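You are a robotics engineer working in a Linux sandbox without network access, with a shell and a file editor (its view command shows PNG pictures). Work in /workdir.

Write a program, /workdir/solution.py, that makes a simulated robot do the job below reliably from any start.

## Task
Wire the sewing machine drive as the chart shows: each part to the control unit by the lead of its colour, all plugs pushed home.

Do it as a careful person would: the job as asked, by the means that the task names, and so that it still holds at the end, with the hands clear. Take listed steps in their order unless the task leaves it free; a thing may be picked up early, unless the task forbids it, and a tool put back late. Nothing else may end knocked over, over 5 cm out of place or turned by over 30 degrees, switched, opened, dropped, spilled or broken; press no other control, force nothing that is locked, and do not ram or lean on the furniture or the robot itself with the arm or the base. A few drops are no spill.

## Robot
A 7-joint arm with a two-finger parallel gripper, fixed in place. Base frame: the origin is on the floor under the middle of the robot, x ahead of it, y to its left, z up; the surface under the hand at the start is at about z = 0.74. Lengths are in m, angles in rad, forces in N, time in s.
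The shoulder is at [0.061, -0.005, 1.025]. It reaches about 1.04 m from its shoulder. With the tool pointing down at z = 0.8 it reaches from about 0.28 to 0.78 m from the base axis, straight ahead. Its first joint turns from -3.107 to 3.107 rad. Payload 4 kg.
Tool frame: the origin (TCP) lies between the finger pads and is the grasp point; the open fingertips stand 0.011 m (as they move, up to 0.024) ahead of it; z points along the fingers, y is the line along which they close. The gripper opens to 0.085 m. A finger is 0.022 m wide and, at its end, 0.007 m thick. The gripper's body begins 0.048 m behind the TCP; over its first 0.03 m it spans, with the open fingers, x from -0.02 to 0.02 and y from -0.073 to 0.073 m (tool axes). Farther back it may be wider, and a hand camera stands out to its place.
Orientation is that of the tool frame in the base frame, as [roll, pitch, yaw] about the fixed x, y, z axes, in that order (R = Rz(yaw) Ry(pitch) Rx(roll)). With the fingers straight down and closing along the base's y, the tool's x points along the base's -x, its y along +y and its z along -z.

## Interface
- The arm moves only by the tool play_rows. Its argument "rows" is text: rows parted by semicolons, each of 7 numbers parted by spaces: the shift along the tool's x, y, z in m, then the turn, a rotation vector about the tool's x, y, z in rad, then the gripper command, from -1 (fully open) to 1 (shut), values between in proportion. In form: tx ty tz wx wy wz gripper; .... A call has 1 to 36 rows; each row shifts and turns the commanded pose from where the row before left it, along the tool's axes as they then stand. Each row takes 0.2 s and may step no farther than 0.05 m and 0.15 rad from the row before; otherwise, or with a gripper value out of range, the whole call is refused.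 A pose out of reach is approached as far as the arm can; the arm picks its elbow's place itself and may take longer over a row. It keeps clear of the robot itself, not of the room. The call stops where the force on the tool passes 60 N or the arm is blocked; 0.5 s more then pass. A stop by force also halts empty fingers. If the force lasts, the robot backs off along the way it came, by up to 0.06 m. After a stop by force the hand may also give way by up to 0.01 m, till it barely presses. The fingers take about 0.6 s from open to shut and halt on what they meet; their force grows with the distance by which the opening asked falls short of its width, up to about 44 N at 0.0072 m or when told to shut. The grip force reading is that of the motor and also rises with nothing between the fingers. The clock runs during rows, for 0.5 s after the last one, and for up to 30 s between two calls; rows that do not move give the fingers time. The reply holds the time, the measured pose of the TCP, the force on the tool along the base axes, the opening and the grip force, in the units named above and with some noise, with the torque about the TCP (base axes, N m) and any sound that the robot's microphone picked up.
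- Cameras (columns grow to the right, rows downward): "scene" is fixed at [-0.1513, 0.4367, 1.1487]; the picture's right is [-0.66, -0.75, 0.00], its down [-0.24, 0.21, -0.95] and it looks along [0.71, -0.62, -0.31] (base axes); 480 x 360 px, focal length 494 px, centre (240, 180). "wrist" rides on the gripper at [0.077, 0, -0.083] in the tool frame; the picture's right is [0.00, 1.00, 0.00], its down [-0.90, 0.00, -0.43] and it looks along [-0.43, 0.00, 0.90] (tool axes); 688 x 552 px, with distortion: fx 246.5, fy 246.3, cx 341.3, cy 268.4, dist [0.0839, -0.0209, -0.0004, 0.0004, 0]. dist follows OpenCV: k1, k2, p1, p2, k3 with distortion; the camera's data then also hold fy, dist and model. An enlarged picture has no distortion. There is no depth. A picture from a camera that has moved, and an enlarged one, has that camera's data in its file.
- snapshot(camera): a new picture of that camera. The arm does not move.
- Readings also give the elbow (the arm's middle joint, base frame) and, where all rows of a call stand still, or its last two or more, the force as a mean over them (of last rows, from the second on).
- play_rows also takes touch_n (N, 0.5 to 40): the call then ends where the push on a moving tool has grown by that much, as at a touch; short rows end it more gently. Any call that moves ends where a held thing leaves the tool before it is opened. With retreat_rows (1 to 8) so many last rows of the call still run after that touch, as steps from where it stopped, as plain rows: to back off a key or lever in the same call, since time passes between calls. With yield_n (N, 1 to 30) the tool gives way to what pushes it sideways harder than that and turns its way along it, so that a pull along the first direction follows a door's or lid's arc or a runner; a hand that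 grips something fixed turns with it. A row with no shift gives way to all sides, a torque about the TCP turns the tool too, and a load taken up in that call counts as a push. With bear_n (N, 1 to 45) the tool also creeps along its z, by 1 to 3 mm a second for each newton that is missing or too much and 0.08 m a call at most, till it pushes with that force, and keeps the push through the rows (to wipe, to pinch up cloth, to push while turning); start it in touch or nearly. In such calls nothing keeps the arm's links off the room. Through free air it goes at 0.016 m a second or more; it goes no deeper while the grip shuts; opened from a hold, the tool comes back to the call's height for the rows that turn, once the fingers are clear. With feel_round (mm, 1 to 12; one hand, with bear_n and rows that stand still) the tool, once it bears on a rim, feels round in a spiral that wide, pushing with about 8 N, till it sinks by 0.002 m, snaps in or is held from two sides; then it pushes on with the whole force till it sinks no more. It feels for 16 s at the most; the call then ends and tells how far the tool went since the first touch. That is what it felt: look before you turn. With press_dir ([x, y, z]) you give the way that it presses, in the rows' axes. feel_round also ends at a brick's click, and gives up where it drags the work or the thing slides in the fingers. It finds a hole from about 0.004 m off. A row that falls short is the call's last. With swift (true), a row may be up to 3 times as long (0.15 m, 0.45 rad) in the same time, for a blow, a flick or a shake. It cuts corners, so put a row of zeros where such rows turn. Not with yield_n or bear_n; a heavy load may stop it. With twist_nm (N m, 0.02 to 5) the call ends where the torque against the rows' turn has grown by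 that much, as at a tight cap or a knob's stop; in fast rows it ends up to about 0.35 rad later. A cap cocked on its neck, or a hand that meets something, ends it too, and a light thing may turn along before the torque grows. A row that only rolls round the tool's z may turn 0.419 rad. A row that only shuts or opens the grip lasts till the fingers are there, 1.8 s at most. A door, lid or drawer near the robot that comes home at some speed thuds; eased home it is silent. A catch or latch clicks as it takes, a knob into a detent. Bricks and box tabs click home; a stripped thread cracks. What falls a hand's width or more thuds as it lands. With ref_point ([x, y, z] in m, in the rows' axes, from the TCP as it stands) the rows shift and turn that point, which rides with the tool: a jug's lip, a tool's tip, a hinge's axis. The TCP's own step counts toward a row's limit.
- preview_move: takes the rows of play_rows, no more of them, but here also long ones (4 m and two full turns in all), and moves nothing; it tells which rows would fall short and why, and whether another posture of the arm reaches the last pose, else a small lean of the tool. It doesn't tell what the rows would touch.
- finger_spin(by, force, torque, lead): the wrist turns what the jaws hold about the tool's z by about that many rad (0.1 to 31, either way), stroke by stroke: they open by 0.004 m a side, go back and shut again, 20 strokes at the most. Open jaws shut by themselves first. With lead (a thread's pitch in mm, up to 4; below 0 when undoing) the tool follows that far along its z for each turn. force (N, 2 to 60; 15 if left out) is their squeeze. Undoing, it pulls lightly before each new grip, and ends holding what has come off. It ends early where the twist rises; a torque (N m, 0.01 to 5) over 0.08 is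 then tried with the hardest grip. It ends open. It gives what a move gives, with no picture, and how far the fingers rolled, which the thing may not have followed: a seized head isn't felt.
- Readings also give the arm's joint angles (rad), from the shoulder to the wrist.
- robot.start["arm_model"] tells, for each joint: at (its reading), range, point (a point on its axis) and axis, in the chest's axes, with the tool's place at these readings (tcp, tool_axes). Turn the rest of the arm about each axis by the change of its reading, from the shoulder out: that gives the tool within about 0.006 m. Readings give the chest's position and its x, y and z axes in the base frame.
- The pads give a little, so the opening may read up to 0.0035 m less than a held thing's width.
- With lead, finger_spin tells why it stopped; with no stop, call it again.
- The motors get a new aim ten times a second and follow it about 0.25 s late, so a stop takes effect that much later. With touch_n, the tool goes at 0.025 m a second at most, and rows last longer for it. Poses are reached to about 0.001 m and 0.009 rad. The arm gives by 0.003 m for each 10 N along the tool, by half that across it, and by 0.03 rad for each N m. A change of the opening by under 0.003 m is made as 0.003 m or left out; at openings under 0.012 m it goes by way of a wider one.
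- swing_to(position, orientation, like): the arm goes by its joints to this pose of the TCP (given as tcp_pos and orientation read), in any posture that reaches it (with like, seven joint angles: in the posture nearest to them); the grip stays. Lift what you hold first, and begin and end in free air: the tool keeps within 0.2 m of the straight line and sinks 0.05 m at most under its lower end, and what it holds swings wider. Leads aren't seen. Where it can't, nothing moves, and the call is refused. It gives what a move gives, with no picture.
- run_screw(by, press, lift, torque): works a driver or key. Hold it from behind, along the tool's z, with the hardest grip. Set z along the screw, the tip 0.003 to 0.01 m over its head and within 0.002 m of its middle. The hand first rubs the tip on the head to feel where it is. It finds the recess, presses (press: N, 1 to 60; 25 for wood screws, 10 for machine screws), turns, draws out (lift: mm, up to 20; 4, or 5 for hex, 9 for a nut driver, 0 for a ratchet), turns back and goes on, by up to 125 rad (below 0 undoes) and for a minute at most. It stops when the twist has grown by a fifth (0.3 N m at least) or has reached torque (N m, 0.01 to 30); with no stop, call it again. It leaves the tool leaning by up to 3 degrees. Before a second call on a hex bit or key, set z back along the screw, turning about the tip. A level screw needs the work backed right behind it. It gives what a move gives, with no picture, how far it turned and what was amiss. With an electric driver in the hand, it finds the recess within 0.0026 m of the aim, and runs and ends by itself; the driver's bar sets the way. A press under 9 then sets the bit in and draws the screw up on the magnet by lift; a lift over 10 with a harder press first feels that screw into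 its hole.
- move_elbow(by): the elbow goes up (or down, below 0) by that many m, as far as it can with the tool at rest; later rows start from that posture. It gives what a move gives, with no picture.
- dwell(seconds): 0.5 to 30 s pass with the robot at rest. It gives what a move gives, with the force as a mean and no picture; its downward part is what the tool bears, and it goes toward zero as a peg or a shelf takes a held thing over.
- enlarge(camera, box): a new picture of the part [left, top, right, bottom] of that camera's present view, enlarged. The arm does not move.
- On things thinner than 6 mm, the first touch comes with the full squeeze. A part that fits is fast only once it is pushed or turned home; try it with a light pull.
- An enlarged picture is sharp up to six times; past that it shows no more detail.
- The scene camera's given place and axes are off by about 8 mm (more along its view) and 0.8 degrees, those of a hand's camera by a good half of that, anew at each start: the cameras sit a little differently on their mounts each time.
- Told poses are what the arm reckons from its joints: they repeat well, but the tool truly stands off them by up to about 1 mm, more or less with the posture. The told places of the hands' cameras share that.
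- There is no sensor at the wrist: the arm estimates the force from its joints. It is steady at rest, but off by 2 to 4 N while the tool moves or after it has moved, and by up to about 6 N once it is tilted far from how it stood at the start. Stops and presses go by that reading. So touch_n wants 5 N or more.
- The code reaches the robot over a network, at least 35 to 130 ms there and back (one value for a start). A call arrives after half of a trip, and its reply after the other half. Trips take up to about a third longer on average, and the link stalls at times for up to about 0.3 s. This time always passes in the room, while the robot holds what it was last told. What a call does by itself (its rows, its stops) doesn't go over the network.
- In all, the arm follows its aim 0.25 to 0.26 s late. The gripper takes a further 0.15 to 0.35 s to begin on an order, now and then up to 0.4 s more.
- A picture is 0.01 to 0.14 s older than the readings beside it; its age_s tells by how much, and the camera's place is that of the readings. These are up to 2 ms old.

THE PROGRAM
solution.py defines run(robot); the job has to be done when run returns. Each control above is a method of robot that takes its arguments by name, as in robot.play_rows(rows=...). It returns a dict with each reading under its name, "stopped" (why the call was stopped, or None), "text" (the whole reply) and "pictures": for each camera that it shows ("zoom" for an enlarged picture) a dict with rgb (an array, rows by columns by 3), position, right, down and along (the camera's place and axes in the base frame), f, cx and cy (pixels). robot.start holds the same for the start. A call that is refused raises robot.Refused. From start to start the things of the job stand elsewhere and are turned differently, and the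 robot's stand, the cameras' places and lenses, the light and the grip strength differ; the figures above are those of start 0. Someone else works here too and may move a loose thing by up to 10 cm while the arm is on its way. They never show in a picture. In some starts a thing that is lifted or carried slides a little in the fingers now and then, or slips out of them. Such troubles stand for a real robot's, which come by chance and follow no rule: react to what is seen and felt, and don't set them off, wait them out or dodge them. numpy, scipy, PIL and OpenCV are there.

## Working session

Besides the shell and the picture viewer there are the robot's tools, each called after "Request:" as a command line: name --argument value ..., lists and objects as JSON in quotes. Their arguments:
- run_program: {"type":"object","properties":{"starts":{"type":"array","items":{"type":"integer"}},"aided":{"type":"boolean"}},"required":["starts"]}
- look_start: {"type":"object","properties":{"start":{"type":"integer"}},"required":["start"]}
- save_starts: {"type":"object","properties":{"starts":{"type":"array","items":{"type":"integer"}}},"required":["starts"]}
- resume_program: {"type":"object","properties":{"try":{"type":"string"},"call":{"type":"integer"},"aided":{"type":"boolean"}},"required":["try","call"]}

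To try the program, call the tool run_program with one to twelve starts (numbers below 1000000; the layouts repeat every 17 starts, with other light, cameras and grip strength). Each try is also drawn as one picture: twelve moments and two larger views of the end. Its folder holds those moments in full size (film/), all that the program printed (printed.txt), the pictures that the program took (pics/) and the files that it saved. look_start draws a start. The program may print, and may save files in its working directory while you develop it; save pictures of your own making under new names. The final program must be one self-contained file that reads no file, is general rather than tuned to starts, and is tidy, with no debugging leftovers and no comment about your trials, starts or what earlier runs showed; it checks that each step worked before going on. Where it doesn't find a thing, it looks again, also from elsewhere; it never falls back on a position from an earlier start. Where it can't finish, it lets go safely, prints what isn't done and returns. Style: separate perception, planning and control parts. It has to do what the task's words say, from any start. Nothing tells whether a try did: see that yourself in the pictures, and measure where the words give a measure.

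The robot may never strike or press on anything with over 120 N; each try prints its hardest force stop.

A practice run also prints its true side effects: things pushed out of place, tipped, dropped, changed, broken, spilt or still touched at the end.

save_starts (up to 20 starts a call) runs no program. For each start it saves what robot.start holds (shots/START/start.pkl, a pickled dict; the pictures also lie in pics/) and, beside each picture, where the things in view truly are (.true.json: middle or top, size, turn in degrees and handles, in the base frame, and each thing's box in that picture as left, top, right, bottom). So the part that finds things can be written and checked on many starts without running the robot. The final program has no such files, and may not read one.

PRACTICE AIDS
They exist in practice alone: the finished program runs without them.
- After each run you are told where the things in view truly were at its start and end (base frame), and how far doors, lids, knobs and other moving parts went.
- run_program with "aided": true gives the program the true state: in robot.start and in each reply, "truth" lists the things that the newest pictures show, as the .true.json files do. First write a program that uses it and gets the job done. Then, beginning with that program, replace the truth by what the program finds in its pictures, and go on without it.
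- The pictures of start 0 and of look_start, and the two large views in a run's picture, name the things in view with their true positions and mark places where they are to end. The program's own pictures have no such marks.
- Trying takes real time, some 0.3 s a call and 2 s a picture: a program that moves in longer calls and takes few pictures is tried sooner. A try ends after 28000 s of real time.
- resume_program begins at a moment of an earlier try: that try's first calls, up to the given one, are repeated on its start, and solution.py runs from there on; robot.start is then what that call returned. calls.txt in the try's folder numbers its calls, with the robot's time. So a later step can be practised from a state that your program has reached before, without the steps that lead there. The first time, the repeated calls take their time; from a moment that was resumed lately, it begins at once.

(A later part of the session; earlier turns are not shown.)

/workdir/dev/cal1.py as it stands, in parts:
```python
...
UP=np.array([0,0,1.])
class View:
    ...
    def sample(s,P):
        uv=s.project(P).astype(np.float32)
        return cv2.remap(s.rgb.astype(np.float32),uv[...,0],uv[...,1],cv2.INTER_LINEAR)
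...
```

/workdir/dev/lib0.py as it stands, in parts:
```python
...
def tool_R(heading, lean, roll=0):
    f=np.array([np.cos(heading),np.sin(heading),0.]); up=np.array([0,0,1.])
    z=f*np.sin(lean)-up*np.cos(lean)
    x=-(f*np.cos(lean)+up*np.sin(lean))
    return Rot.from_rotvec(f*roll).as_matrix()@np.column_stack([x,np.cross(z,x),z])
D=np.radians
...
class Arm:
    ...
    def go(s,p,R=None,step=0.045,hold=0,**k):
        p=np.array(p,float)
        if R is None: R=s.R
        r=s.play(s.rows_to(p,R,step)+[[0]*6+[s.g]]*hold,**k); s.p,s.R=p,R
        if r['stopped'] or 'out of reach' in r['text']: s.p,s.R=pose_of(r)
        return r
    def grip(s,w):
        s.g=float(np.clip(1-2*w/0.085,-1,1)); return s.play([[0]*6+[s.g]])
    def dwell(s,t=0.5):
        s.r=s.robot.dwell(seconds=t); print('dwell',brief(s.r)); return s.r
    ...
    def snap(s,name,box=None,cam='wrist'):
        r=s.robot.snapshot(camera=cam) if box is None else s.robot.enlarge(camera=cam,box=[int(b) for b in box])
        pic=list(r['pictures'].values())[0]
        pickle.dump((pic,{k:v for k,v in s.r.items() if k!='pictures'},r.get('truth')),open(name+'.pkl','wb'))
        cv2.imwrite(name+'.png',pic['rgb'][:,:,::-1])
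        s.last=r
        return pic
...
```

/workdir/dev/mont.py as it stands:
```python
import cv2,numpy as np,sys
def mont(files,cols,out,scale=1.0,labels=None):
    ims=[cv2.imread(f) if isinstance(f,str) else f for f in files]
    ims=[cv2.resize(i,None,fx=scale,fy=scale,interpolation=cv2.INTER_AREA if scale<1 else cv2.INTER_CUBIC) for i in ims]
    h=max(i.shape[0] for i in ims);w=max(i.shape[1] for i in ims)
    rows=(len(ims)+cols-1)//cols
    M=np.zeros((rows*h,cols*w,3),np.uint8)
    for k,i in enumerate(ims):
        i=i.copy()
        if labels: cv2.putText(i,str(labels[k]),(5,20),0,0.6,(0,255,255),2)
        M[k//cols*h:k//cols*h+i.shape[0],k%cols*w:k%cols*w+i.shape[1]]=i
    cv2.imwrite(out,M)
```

Request:
run_program --starts '[0]'

```text
start 0: the program ran to its end; ended at 127 s after 94 calls; force stops 0; side effects: none; picture: runs/008_start0/film.png
truly, at the start (base frame, m): green lead middle [0.446, -0.425, 0.743]; green plug middle [0.39, -0.296, 0.746], turned 14.0 degrees; green plug middle [0.434, -0.284, 0.746], turned 14.0 degrees; blue lead middle [0.332, -0.365, 0.743]; blue plug middle [0.303, -0.225, 0.746], turned 2.0 degrees; blue plug middle [0.349, -0.224, 0.746], turned 2.0 degrees; yellow lead middle [0.409, -0.016, 0.743]; yellow plug middle [0.369, -0.149, 0.746], turned 166.0 degrees; yellow plug middle [0.413, -0.16, 0.746], turned 166.0 degrees; white lead middle [0.465, 0.156, 0.743]; white plug middle [0.462, 0.017, 0.746], turned -172.0 degrees; white plug middle [0.507, 0.023, 0.746], turned -172.0 degrees; red lead middle [0.542, -0.388, 0.743]; red plug middle [0.493, -0.273, 0.746], turned 35.0 degrees; red plug middle [0.531, -0.246, 0.746], turned 35.0 degrees; wiring chart middle [0.823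, -0.114, 0.873], turned -85.0 degrees
truly, at the end (base frame, m): green lead middle [0.402, -0.156, 0.754]; green plug middle [0.56, -0.046, 0.781], turned -90.0 degrees; green plug middle [0.493, -0.263, 0.746], turned -86.0 degrees; blue lead middle [0.332, -0.335, 0.743]; blue plug middle [0.341, -0.188, 0.746], turned -11.0 degrees; blue plug middle [0.354, -0.207, 0.746], turned 4.0 degrees; yellow lead middle [0.409, -0.016, 0.743]; yellow plug middle [0.369, -0.149, 0.746], turned 166.0 degrees; yellow plug middle [0.413, -0.16, 0.746], turned 166.0 degrees; white lead middle [0.465, 0.156, 0.743]; white plug middle [0.462, 0.017, 0.746], turned -172.0 degrees; white plug middle [0.507, 0.023, 0.746], turned -172.0 degrees; red lead middle [0.438, -0.137, 0.757]; red plug middle [0.558, -0.214, 0.781], turned -90.0 degrees; red plug middle [0.372, -0.273, 0.749], turned -171.0 degrees; wiring chart middle [0.823, -0.114, 0.873], turned -85.0 degrees
24]
dwell clock=116.6 tcp_pos=[0.5576, -0.0903, 0.8025] orientation=[3.124, 0.199, 3.124] ft_force=[-43.0, -6.4, 21.4] wrist_torque=[0.03, 0.28, -0.08] grip_width=0.0 grip_force=35.2 stopped=None || mean force: [-43.07, -6.45, 21.38] | joint angles: [-0.026, 0.67, 0.281, 1.843, -0.494, 0.506, -2.508]
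   d=0.0 meas=[ 6.  -1.6  1.1] F=[-43.07, -6.45, 21.38] T=[0.03, 0.28, -0.08] [3.124, 0.199, 3.124]
play 3 {} clock=117.8 tcp_pos=[0.5576, -0.0903, 0.8025] orientation=[3.124, 0.199, 3.124] ft_force=[-43.1, -6.5, 21.3] wrist_torque=[0.05, 0.27, -0.08] grip_width=0.0 grip_force=35.4 stopped=None || mean force: [-43.03, -6.46, 21.35] | joint angles: [-0.026, 0.67, 0.281, 1.843, -0.494, 0.506, -2.508]
   d=0.0 meas=[ 6.  -1.6  1.1] F=[-43.03, -6.46, 21.35] T=[0.05, 0.27, -0.08] [3.124, 0.199, 3.124]
play 8 {'bear_n': 1, 'press_dir': [np.float64(-0.9659258262890683), np.float64(0.0), np.float64(0.25881904510252074)]} clock=120.1 tcp_pos=[0.5561, -0.0902, 0.8015] orientation=[3.138, 0.263, 3.135] ft_force=[-0.3, -0.9, 1.2] wrist_torque=[0.16, 0.0, 0.05] grip_width=0.0 grip_force=35.1 stopped=None || mean force: [-10.02, -1.66, 5.13] | joint angles: [-0.068, 0.644, 0.216, 1.922, -0.538, 0.377, -2.44]
   d=1.0 meas=[ 4.5 -1.5  0.1] F=[-10.02, -1.66, 5.13] T=[0.16, 0.0, 0.05] [3.138, 0.263, 3.135]
play 1 {} clock=121.3 tcp_pos=[0.556, -0.0902, 0.8016] orientation=[3.138, 0.263, 3.135] ft_force=[-0.4, -0.9, 1.6] wrist_torque=[0.08, -0.03, 0.07] grip_width=0.0258 grip_force=0.0 stopped=None || mean force: [-0.39, -0.88, 1.52] | joint angles: [-0.068, 0.644, 0.216, 1.922, -0.538, 0.379, -2.44]
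dwell clock=122.4 tcp_pos=[0.556, -0.0902, 0.8016] orientation=[3.136, 0.263, 3.135] ft_force=[-0.4, -0.8, 1.7] wrist_torque=[0.08, -0.04, 0.07] grip_width=0.0258 grip_force=0.0 stopped=None || mean force: [-0.43, -0.86, 1.65] | joint angles: [-0.068, 0.644, 0.216, 1.922, -0.538, 0.377, -2.44]
play 6 {} clock=124.4 tcp_pos=[0.536, -0.0879, 0.8595] orientation=[-3.138, 0.26, -3.138] ft_force=[0.9, -0.4, 0.3] wrist_torque=[0.1, -0.04, -0.14] grip_width=0.0258 grip_force=0.0 stopped=None || mean force: [0.71, -0.22, 0.58] | joint angles: [0.017, 0.503, 0.33, 1.939, -0.461, 0.511, -2.505]
play 7 {} clock=126.7 tcp_pos=[0.5005, -0.1493, 1.0007] orientation=[-3.138, -0.176, -3.138] ft_force=[-1.3, 0.9, 1.3] wrist_torque=[-0.14, -0.31, -0.15] grip_width=0.0258 grip_force=0.0 stopped=None || mean force: [-1.27, 0.69, 1.63] | joint angles: [-0.014, 0.553, 0.48, 1.318, -0.166, 1.485, -2.66]
```

```bash
cd /workdir; grep -E "^   d=|^home|ound" runs/008_start0/printed.txt | cut -c1-260; python3 -c "
import sys;sys.path.insert(0,'dev')
from mont import *
d='runs/008_start0/'
mont([d+t+n+'.png' for t in 'rgb' for n in ['4','5','6','top']],4,'dev/m1.png',0.65)
"
```

```text
home [ 0.55163295 -0.2147      0.8013668 ]
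   d=-8.0 meas=[-8.4  0.5  0.1] F=[-2.68, 2.03, 1.85] T=[-0.16, -0.17, 0.01] [3.141, 0.263, -3.14]
   d=-5.0 meas=[-7.2  0.6  0. ] F=[-7.27, 3.03, 3.6] T=[-0.27, -0.21, 0.06] [3.14, 0.262, -3.139]
   d=-2.0 meas=[-6.4  0.5  0.1] F=[-10.56, 3.33, 5.54] T=[-0.31, -0.13, 0.07] [3.14, 0.258, 3.141]
   d=1.0 meas=[-4.8  0.5  0.5] F=[-15.02, 3.63, 6.49] T=[-0.14, -0.19, 0.12] [3.136, 0.255, 3.141]
   d=4.0 meas=[-3.2  0.6  0.4] F=[-17.05, 3.77, 8.06] T=[-0.07, -0.04, 0.12] [3.136, 0.255, 3.141]
   d=7.0 meas=[-0.5  0.5  0.4] F=[-17.19, 4.35, 9.98] T=[-0.05, -0.07, 0.0] [3.136, 0.255, 3.141]
   d=10.0 meas=[-0.   0.5  0.6] F=[-20.71, 5.06, 10.24] T=[-0.08, 0.02, -0.05] [3.135, 0.25, 3.14]
   d=13.0 meas=[0.1 0.5 0.5] F=[-25.62, 5.18, 11.78] T=[-0.05, 0.16, -0.03] [3.133, 0.243, 3.138]
   d=16.0 meas=[0.4 0.5 0.7] F=[-30.93, 5.21, 13.36] T=[-0.04, 0.25, 0.03] [3.135, 0.236, 3.138]
   d=19.0 meas=[0.6 0.4 0.8] F=[-35.74, 5.79, 15.58] T=[-0.02, 0.4, 0.09] [3.131, 0.227, 3.136]
   d=22.0 meas=[1.  0.5 0.9] F=[-40.68, 7.33, 16.84] T=[-0.13, 0.36, 0.09] [3.131, 0.222, 3.136]
   d=25.0 meas=[1.4 0.5 0.8] F=[-45.26, 8.26, 17.61] T=[-0.11, 0.43, 0.11] [3.129, 0.215, 3.136]
   d=28.0 meas=[2.9 0.5 0.1] F=[-45.83, 8.68, 17.54] T=[-0.12, 0.47, 0.19] [3.128, 0.211, 3.135]
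   d=31.0 meas=[ 5.6  0.6 -0.6] F=[-45.71, 7.95, 17.17] T=[-0.03, 0.77, 0.15] [3.128, 0.209, 3.135]
   d=34.0 meas=[ 5.7  0.5 -0.6] F=[-49.97, 6.35, 18.96] T=[-0.08, 0.7, 0.21] [3.126, 0.208, 3.135]
home [ 0.55163295 -0.0467      0.8013668 ]
   d=-11.0 meas=[-14.8  -1.2   2.3] F=[-0.48, -0.68, 1.33] T=[-0.02, -0.08, 0.04] [3.14, 0.258, 3.14]
   d=-8.0 meas=[-12.   -0.8   2.4] F=[-1.43, -0.4, 1.47] T=[-0.04, -0.16, -0.02] [3.14, 0.258, 3.14]
   d=-5.0 meas=[-9.5  0.1  2.5] F=[-4.77, 0.44, 3.03] T=[-0.02, -0.36, -0.04] [3.138, 0.258, -3.141]
   d=-2.0 meas=[-8.   0.2  2.5] F=[-6.25, 0.84, 4.95] T=[0.0, -0.09, -0.08] [3.138, 0.256, -3.141]
   d=1.0 meas=[-5.3  0.3  2.7] F=[-6.64, 1.92, 5.38] T=[-0.03, -0.12, -0.13] [3.136, 0.256, -3.141]
   d=4.0 meas=[-4.1  0.3  2.8] F=[-10.78, 3.15, 6.69] T=[-0.28, -0.22, -0.18] [3.136, 0.253, 3.142]
   d=7.0 meas=[-3.3  0.3  2.7] F=[-15.37, 3.56, 7.25] T=[-0.35, -0.25, -0.21] [3.136, 0.248, 3.14]
   d=10.0 meas=[0.7 0.6 2.8] F=[-14.56, 3.03, 6.12] T=[-0.14, -0.2, -0.05] [3.136, 0.25, 3.141]
   d=13.0 meas=[1.8 0.1 3. ] F=[-15.43, 2.77, 6.32] T=[-0.15, -0.18, -0.09] [3.136, 0.248, 3.14]
   d=16.0 meas=[1.9 0.1 3.1] F=[-21.6, 2.99, 8.46] T=[-0.15, -0.22, -0.12] [3.135, 0.244, 3.138]
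   d=19.0 meas=[2.  0.1 3.1] F=[-26.82, 2.84, 10.26] T=[-0.15, -0.16, -0.06] [3.133, 0.239, 3.138]
   d=22.0 meas=[2.2 0.1 3.1] F=[-32.03, 2.56, 12.1] T=[-0.06, -0.1, 0.01] [3.133, 0.232, 3.138]
   d=25.0 meas=[2.4 0.4 2.8] F=[-36.42, 2.14, 13.67] T=[-0.11, -0.02, 0.0] [3.131, 0.225, 3.138]
   d=28.0 meas=[2.6 0.4 2.7] F=[-38.84, 0.12, 16.89] T=[-0.06, 0.2, 0.02] [3.131, 0.217, 3.138]
   d=31.0 meas=[3.1 0.1 2.6] F=[-41.3, -0.93, 19.37] T=[-0.19, 0.13, -0.01] [3.128, 0.204, 3.138]
   d=34.0 meas=[3.4 0.1 2.5] F=[-43.01, -3.19, 20.8] T=[-0.21, 0.11, 0.02] [3.126, 0.195, 3.136]
   d=37.0 meas=[3.7 0.1 2.3] F=[-43.5, -3.96, 21.41] T=[-0.33, 0.16, 0.0] [3.122, 0.189, 3.136]
home [ 0.55163295 -0.0887      0.8013668 ]
   d=10.0 meas=[-1.  -1.   0.3] F=[-1.51, -0.52, 1.18] T=[0.26, -0.17, 0.02] [3.138, 0.264, 3.135]
   d=20.0 meas=[ 5.  -1.7  1. ] F=[-15.2, -1.85, 8.36] T=[0.21, -0.04, -0.04] [3.136, 0.246, 3.131]
   d=30.0 meas=[ 5.3 -1.7  1.2] F=[-28.95, -1.34, 14.59] T=[0.21, 0.1, -0.03] [3.133, 0.234, 3.129]
   d=40.0 meas=[ 5.6 -1.6  1. ] F=[-38.57, -1.79, 18.8] T=[0.14, 0.25, -0.04] [3.131, 0.219, 3.128]
   d=45.0 meas=[ 6.  -1.6  1.1] F=[-42.1, -4.87, 20.64] T=[0.04, 0.27, -0.08] [3.124, 0.199, 3.124]
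   d=0.0 meas=[ 6.  -1.6  1.1] F=[-43.07, -6.45, 21.38] T=[0.03, 0.28, -0.08] [3.124, 0.199, 3.124]
   d=0.0 meas=[ 6.  -1.6  1.1] F=[-43.03, -6.46, 21.35] T=[0.05, 0.27, -0.08] [3.124, 0.199, 3.124]
   d=1.0 meas=[ 4.5 -1.5  0.1] F=[-10.02, -1.66, 5.13] T=[0.16, 0.0, 0.05] [3.138, 0.263, 3.135]
```

View /workdir/dev/m1.png

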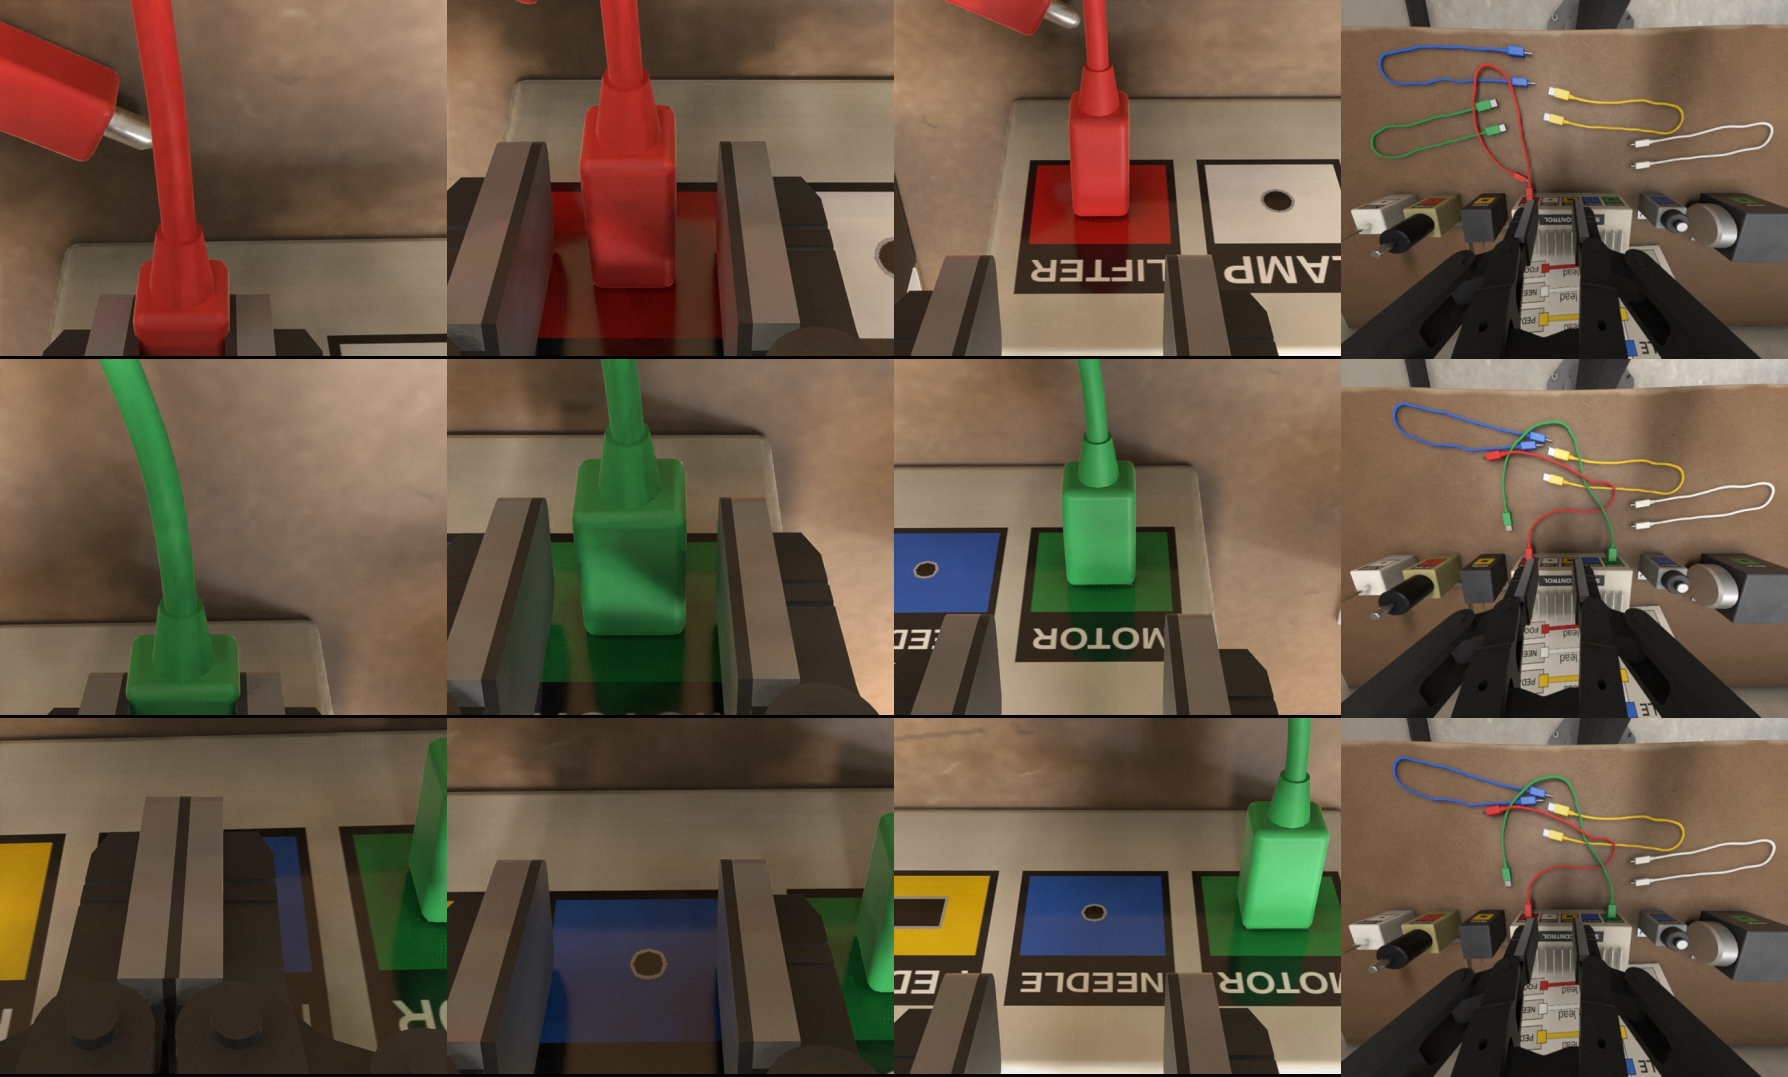

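```bash
cd /workdir; cat dev/lib0.py > solution.py; cat >> solution.py <<'E'
def run(robot):
    a=Arm(robot)
    h=np.arctan2(-0.62,0.71)
    a.go([0.40,-0.05,0.9],tool_R(0,0))
    a.grip(0.028)
    a.go([0.40,-0.05,0.9],tool_R(h,0),hold=3)
    a.snap('front',[150,0,350,210],'scene')
    a.go([0.40,-0.05,0.9],tool_R(h+np.pi/2,0),hold=3)
    a.snap('side',[150,0,350,210],'scene')
    a.go([0.45,-0.15,1.05],tool_R(0,D(25)),hold=3)
    a.snap('row',[0,0,688,552])
    a.snap('rowscene',[0,80,360,300],'scene')
    # table touch
    for w in (0.0,0.013,0.028):
        a.grip(w)
        a.go([0.45,-0.08,0.79],tool_R(0,0),hold=3)
        r=a.go([0.45,-0.08,0.755],step=0.002,touch_n=6)
        a.dwell()
        a.go(a.p+[0,0,0.02],hold=3)
E
```

```text
(no output)
```

Request:
run_program --starts '[0]'

```text
start 0: the program ran to its end; ended at 40 s after 24 calls; force stops 0; side effects: none; picture: runs/009_start0/film.png
truly, at the start (base frame, m): green lead middle [0.446, -0.425, 0.743]; green plug middle [0.39, -0.296, 0.746], turned 14.0 degrees; green plug middle [0.434, -0.284, 0.746], turned 14.0 degrees; blue lead middle [0.332, -0.365, 0.743]; blue plug middle [0.303, -0.225, 0.746], turned 2.0 degrees; blue plug middle [0.349, -0.224, 0.746], turned 2.0 degrees; yellow lead middle [0.409, -0.016, 0.743]; yellow plug middle [0.369, -0.149, 0.746], turned 166.0 degrees; yellow plug middle [0.413, -0.16, 0.746], turned 166.0 degrees; white lead middle [0.465, 0.156, 0.743]; white plug middle [0.462, 0.017, 0.746], turned -172.0 degrees; white plug middle [0.507, 0.023, 0.746], turned -172.0 degrees; red lead middle [0.542, -0.388, 0.743]; red plug middle [0.493, -0.273, 0.746], turned 35.0 degrees; red plug middle [0.531, -0.246, 0.746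], turned 35.0 degrees; wiring chart middle [0.823, -0.114, 0.873], turned -85.0 degrees
truly, at the end (base frame, m): green lead middle [0.446, -0.425, 0.743]; green plug middle [0.39, -0.296, 0.746], turned 14.0 degrees; green plug middle [0.434, -0.284, 0.746], turned 14.0 degrees; blue lead middle [0.332, -0.365, 0.743]; blue plug middle [0.303, -0.225, 0.746], turned 2.0 degrees; blue plug middle [0.349, -0.224, 0.746], turned 2.0 degrees; yellow lead middle [0.409, -0.016, 0.743]; yellow plug middle [0.369, -0.149, 0.746], turned 166.0 degrees; yellow plug middle [0.413, -0.16, 0.746], turned 166.0 degrees; white lead middle [0.465, 0.156, 0.743]; white plug middle [0.462, 0.017, 0.746], turned -172.0 degrees; white plug middle [0.507, 0.023, 0.746], turned -172.0 degrees; red lead middle [0.542, -0.388, 0.743]; red plug middle [0.493, -0.273, 0.746], turned 35.0 degrees; red plug middle [0.531, -0.246, 0.746], turned 35.0 degrees; wiring chart middle [0.823, -0.114, 0.873], turned -85.0 degrees
 | stopped in row 16: the force on the tool changed by as much as was asked; the commanded pose now lies on the row's line, as far along as the tool got
dwell clock=29.8 tcp_pos=[0.4501, -0.0798, 0.7642] orientation=[3.141, -0.002, 3.14] ft_force=[-0.9, 0.1, 2.1] wrist_torque=[-0.14, -0.2, -0.09] grip_width=0.0129 grip_force=0.0 stopped=None || mean force: [-1.01, 0.06, 2.16] | joint angles: [0.29, 0.768, 0.724, 2.039, -0.845, 0.663, -2.14]
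play 4 {} clock=31.2 tcp_pos=[0.4491, -0.0804, 0.7845] orientation=[3.141, -0.002, 3.14] ft_force=[-0.9, -1.3, -0.2] wrist_torque=[0.21, -0.15, -0.2] grip_width=0.0129 grip_force=0.1 stopped=None || mean force: [-0.88, -1.03, 0.18] | joint angles: [0.319, 0.728, 0.771, 2.033, -0.792, 0.709, -2.178]
play 1 {} clock=32.4 tcp_pos=[0.449, -0.0804, 0.7845] orientation=[3.141, -0.002, 3.14] ft_force=[-0.9, -1.2, -0.2] wrist_torque=[0.19, -0.15, -0.2] grip_width=0.0281 grip_force=0.0 stopped=None || mean force: [-0.9, -1.25, -0.22] | joint angles: [0.319, 0.728, 0.771, 2.033, -0.792, 0.707, -2.178]
play 4 {} clock=33.9 tcp_pos=[0.45, -0.0803, 0.7899] orientation=[3.141, -0.002, 3.14] ft_force=[0.8, 1.3, -1.0] wrist_torque=[-0.21, 0.06, -0.28] grip_width=0.0281 grip_force=0.0 stopped=None || mean force: [0.6, 1.27, -0.88] | joint angles: [0.328, 0.719, 0.784, 2.026, -0.778, 0.723, -2.19]
play 18 {'touch_n': 6} clock=37.6 tcp_pos=[0.4499, -0.08, 0.7636] orientation=[3.141, -0.002, 3.14] ft_force=[-1.2, -0.3, 2.6] wrist_torque=[0.06, -0.21, -0.04] grip_width=0.0281 grip_force=0.1 stopped=stopped in row 16: the force on the tool changed by as much as was asked; the commanded pose now lies on the row's line, as far along as the tool got || joint angles: [0.29, 0.77, 0.724, 2.039, -0.846, 0.661, -2.138] | stopped in row 16: the force on the tool changed by as much as was asked; the commanded pose now lies on the row's line, as far along as the tool got
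dwell clock=38.7 tcp_pos=[0.45, -0.0799, 0.7636] orientation=[3.141, -0.002, 3.14] ft_force=[-1.1, -0.2, 2.1] wrist_torque=[0.06, -0.21, -0.04] grip_width=0.0281 grip_force=0.0 stopped=None || mean force: [-1.19, -0.28, 2.18] | joint angles: [0.29, 0.77, 0.724, 2.039, -0.846, 0.661, -2.138]
play 4 {} clock=40.1 tcp_pos=[0.4493, -0.0801, 0.7839] orientation=[3.141, -0.002, 3.14] ft_force=[-2.2, 0.1, -0.5] wrist_torque=[-0.01, -0.49, -0.28] grip_width=0.0281 grip_force=0.1 stopped=None || mean force: [-2.14, 0.18, -0.09] | joint angles: [0.319, 0.73, 0.77, 2.032, -0.794, 0.707, -2.178]
```

```bash
cd /workdir; grep dwell runs/009_start0/printed.txt | cut -c1-170; cat > dev/t1.py <<'E'
import sys;sys.path.insert(0,'dev')
from cal1 import *
from mont import mont
d='runs/009_start0/'
ims=[]
for n,ax in(('front',1),('side',0)):
    pic,r,_=pickle.load(open(d+n+'.pkl','rb'));v=View(pic)
    p=np.array(r['tcp_pos']);R=Rot.from_euler('xyz',r['orientation']).as_matrix()
    a=np.arange(-0.13,0.13,0.0004);b=np.arange(-0.24,0.06,0.0004)
    im=v.sample(p+a[None,:,None]*R[:,ax]+b[:,None,None]*R[:,2]).astype(np.uint8)[:,:,::-1].copy()
    im=cv2.convertScaleAbs(im,alpha=1.6)
    for k in range(-12,13,2): cv2.line(im,(int((k/100+.13)/.0004),0),(int((k/100+.13)/.0004),750),(0,255,255) if k else (0,0,255),1)
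    for k in range(-24,6,2): cv2.line(im,(0,int((k/100+.24)/.0004)),(650,int((k/100+.24)/.0004)),(0,255,255) if k else (0,0,255),1)
    ims.append(im)
mount=np.array([0.00559,-0.00271,0.00728,0.00324,-0.00248,0.00287])
v=View(pickle.load(open(d+'row.pkl','rb'))[0],mount)
a=np.arange(0.4,-0.7,-0.00085);b=np.arange(1.05,0.70,-0.00085)
im=v.sample(np.array([0.573,0,0])+a[None,:,None]*np.array([0,1,0])+b[:,None,None]*UP).astype(np.uint8)[:,:,::-1].copy()
for z in np.arange(0.74,1.05,0.05): cv2.line(im,(0,int((1.05-z)/.00085)),(1300,int((1.05-z)/.00085)),(0,255,255),1)
top=np.hstack(ims);im=cv2.resize(im,(top.shape[1],im.shape[0]))
cv2.imwrite('dev/m1.png',np.vstack([top,im]))
E
python3 dev/t1.py
```

```text
dwell clock=20.9 tcp_pos=[0.4503, -0.0799, 0.7638] orientation=[3.141, -0.002, 3.14] ft_force=[-0.6, -0.1, 2.6] wrist_torque=[0.02, -0.17, -0.01] grip_width=0.0 grip_forc
dwell clock=29.8 tcp_pos=[0.4501, -0.0798, 0.7642] orientation=[3.141, -0.002, 3.14] ft_force=[-0.9, 0.1, 2.1] wrist_torque=[-0.14, -0.2, -0.09] grip_width=0.0129 grip_fo
dwell clock=38.7 tcp_pos=[0.45, -0.0799, 0.7636] orientation=[3.141, -0.002, 3.14] ft_force=[-1.1, -0.2, 2.1] wrist_torque=[0.06, -0.21, -0.04] grip_width=0.0281 grip_for
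```

View /workdir/dev/m1.png

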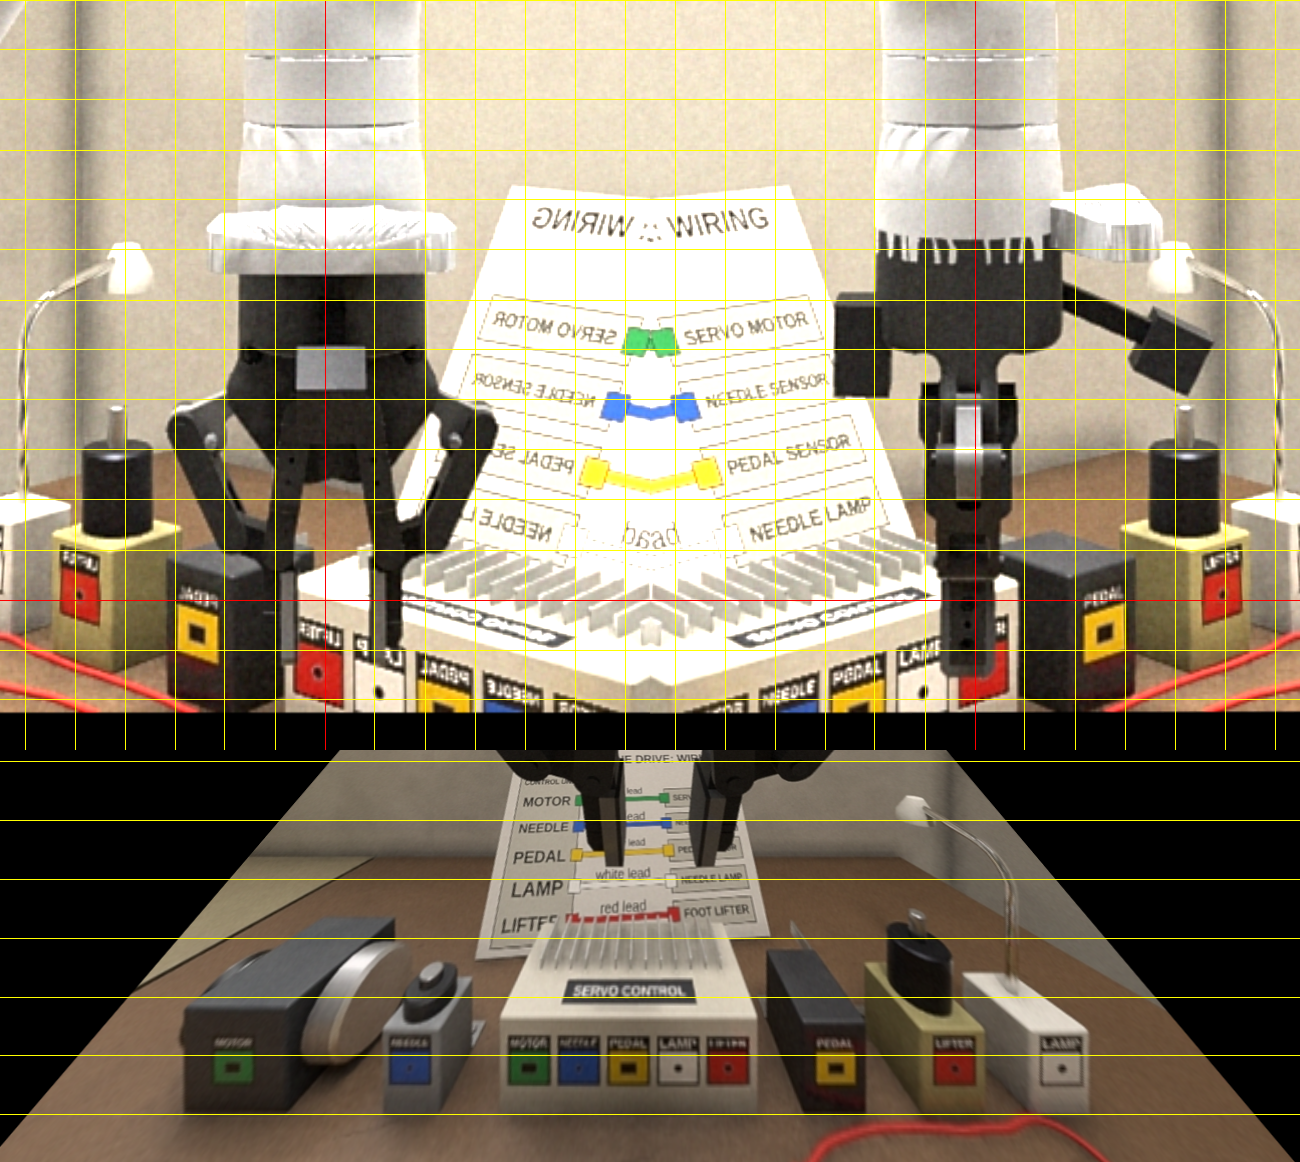

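Request:
save_starts --starts '[17,18,19,20,21,22,23,24,25,26,27,28,29,30,31,32,33,34,35,36]'

```text
shots/17: start.pkl, pics/000_scene.true.json, pics/000_wrist.true.json
shots/18: start.pkl, pics/000_scene.true.json, pics/000_wrist.true.json
shots/19: start.pkl, pics/000_scene.true.json, pics/000_wrist.true.json
shots/20: start.pkl, pics/000_scene.true.json, pics/000_wrist.true.json
shots/21: start.pkl, pics/000_scene.true.json, pics/000_wrist.true.json
shots/22: start.pkl, pics/000_scene.true.json, pics/000_wrist.true.json
shots/23: start.pkl, pics/000_scene.true.json, pics/000_wrist.true.json
shots/24: start.pkl, pics/000_scene.true.json, pics/000_wrist.true.json
shots/25: start.pkl, pics/000_scene.true.json, pics/000_wrist.true.json
shots/26: start.pkl, pics/000_scene.true.json, pics/000_wrist.true.json
shots/27: start.pkl, pics/000_scene.true.json, pics/000_wrist.true.json
shots/28: start.pkl, pics/000_scene.true.json, pics/000_wrist.true.json
shots/29: start.pkl, pics/000_scene.true.json, pics/000_wrist.true.json
shots/30: start.pkl, pics/000_scene.true.json, pics/000_wrist.true.json
shots/31: start.pkl, pics/000_scene.true.json, pics/000_wrist.true.json
shots/32: start.pkl, pics/000_scene.true.json, pics/000_wrist.true.json
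shots/33: start.pkl, pics/000_scene.true.json, pics/000_wrist.true.json
shots/34: start.pkl, pics/000_scene.true.json, pics/000_wrist.true.json
shots/35: start.pkl, pics/000_scene.true.json, pics/000_wrist.true.json
shots/36: start.pkl, pics/000_scene.true.json, pics/000_wrist.true.json
```

```bash
cd /workdir; cat > dev/t2.py <<'E'
import sys;sys.path.insert(0,'dev')
import pickle,json,numpy as np,cv2
from mont import mont
ims=[]
np.set_printoptions(suppress=True,linewidth=200)
for i in range(37):
    s=pickle.load(open(f'shots/{i}/start.pkl','rb'));p=s['pictures']['wrist'];rgb=p['rgb']
    T=json.load(open(f'shots/{i}/pics/000_wrist.true.json'))['things']
    out={};tb=[]
    for t in T:
        if 'plug' in t['name']:
            l,tp,r,b=t['box'];cx,cy=(l+r)//2,(tp+b)//2
            if 20<cx<668 and 20<cy<320:
                out[t['name'][0]]=np.median(rgb[cy-2:cy+3,cx-2:cx+3].reshape(-1,3),0).astype(int)
                tb.append(np.median(rgb[cy-20:cy+20,cx-20:cx+20].reshape(-1,3),0))
    print(i,p['f'],p['cx'],'T',np.median(tb,0).astype(int),' '.join(k+str(out[k]) for k in sorted(out)))
    if i>16: ims.append(rgb[:400,:,::-1])
mont(ims,5,'dev/m1.png',0.5,list(range(17,37)))
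E
python3 dev/t2.py
```

```text
0 246.5 341.3 T [117 100  80] b[ 89 127 209] g[ 79 162  96] r[213  73  69] w[228 221 212] y[246 222 119]
1 246.5 341.3 T [220 182 146] b[169 230 255] g[142 255 184] r[254 127 120] w[255 255 255] y[255 255 142]
2 246.5 341.3 T [121  95  78] b[ 72 104 175] g[ 82 175 102] r[210  75  70] w[245 243 238] y[192 159  61]
3 246.5 341.3 T [126 106  84] b[ 81 122 205] g[ 79 173  98] r[222  73  67] w[255 255 253] y[255 240 102]
4 246.5 341.3 T [124  99  77] b[ 55  84 146] g[ 75 141  86] r[219  75  70] w[242 243 239] y[241 228 117]
5 246.5 341.3 T [116 100  83] b[ 74 108 184] g[ 77 170 102] r[186  65  64] w[254 255 254] y[237 207  71]
6 246.5 341.3 T [125  98  77] b[111 143 221] g[ 88 169 103] r[208  65  60] w[222 212 201] y[217 179  73]Traceback (most recent call last):
  File "/workdir/dev/t2.py", line 12, in <module>
    l,tp,r,b=t['box'];cx,cy=(l+r)//2,(tp+b)//2
             ~^^^^^^^
KeyError: 'box'
```

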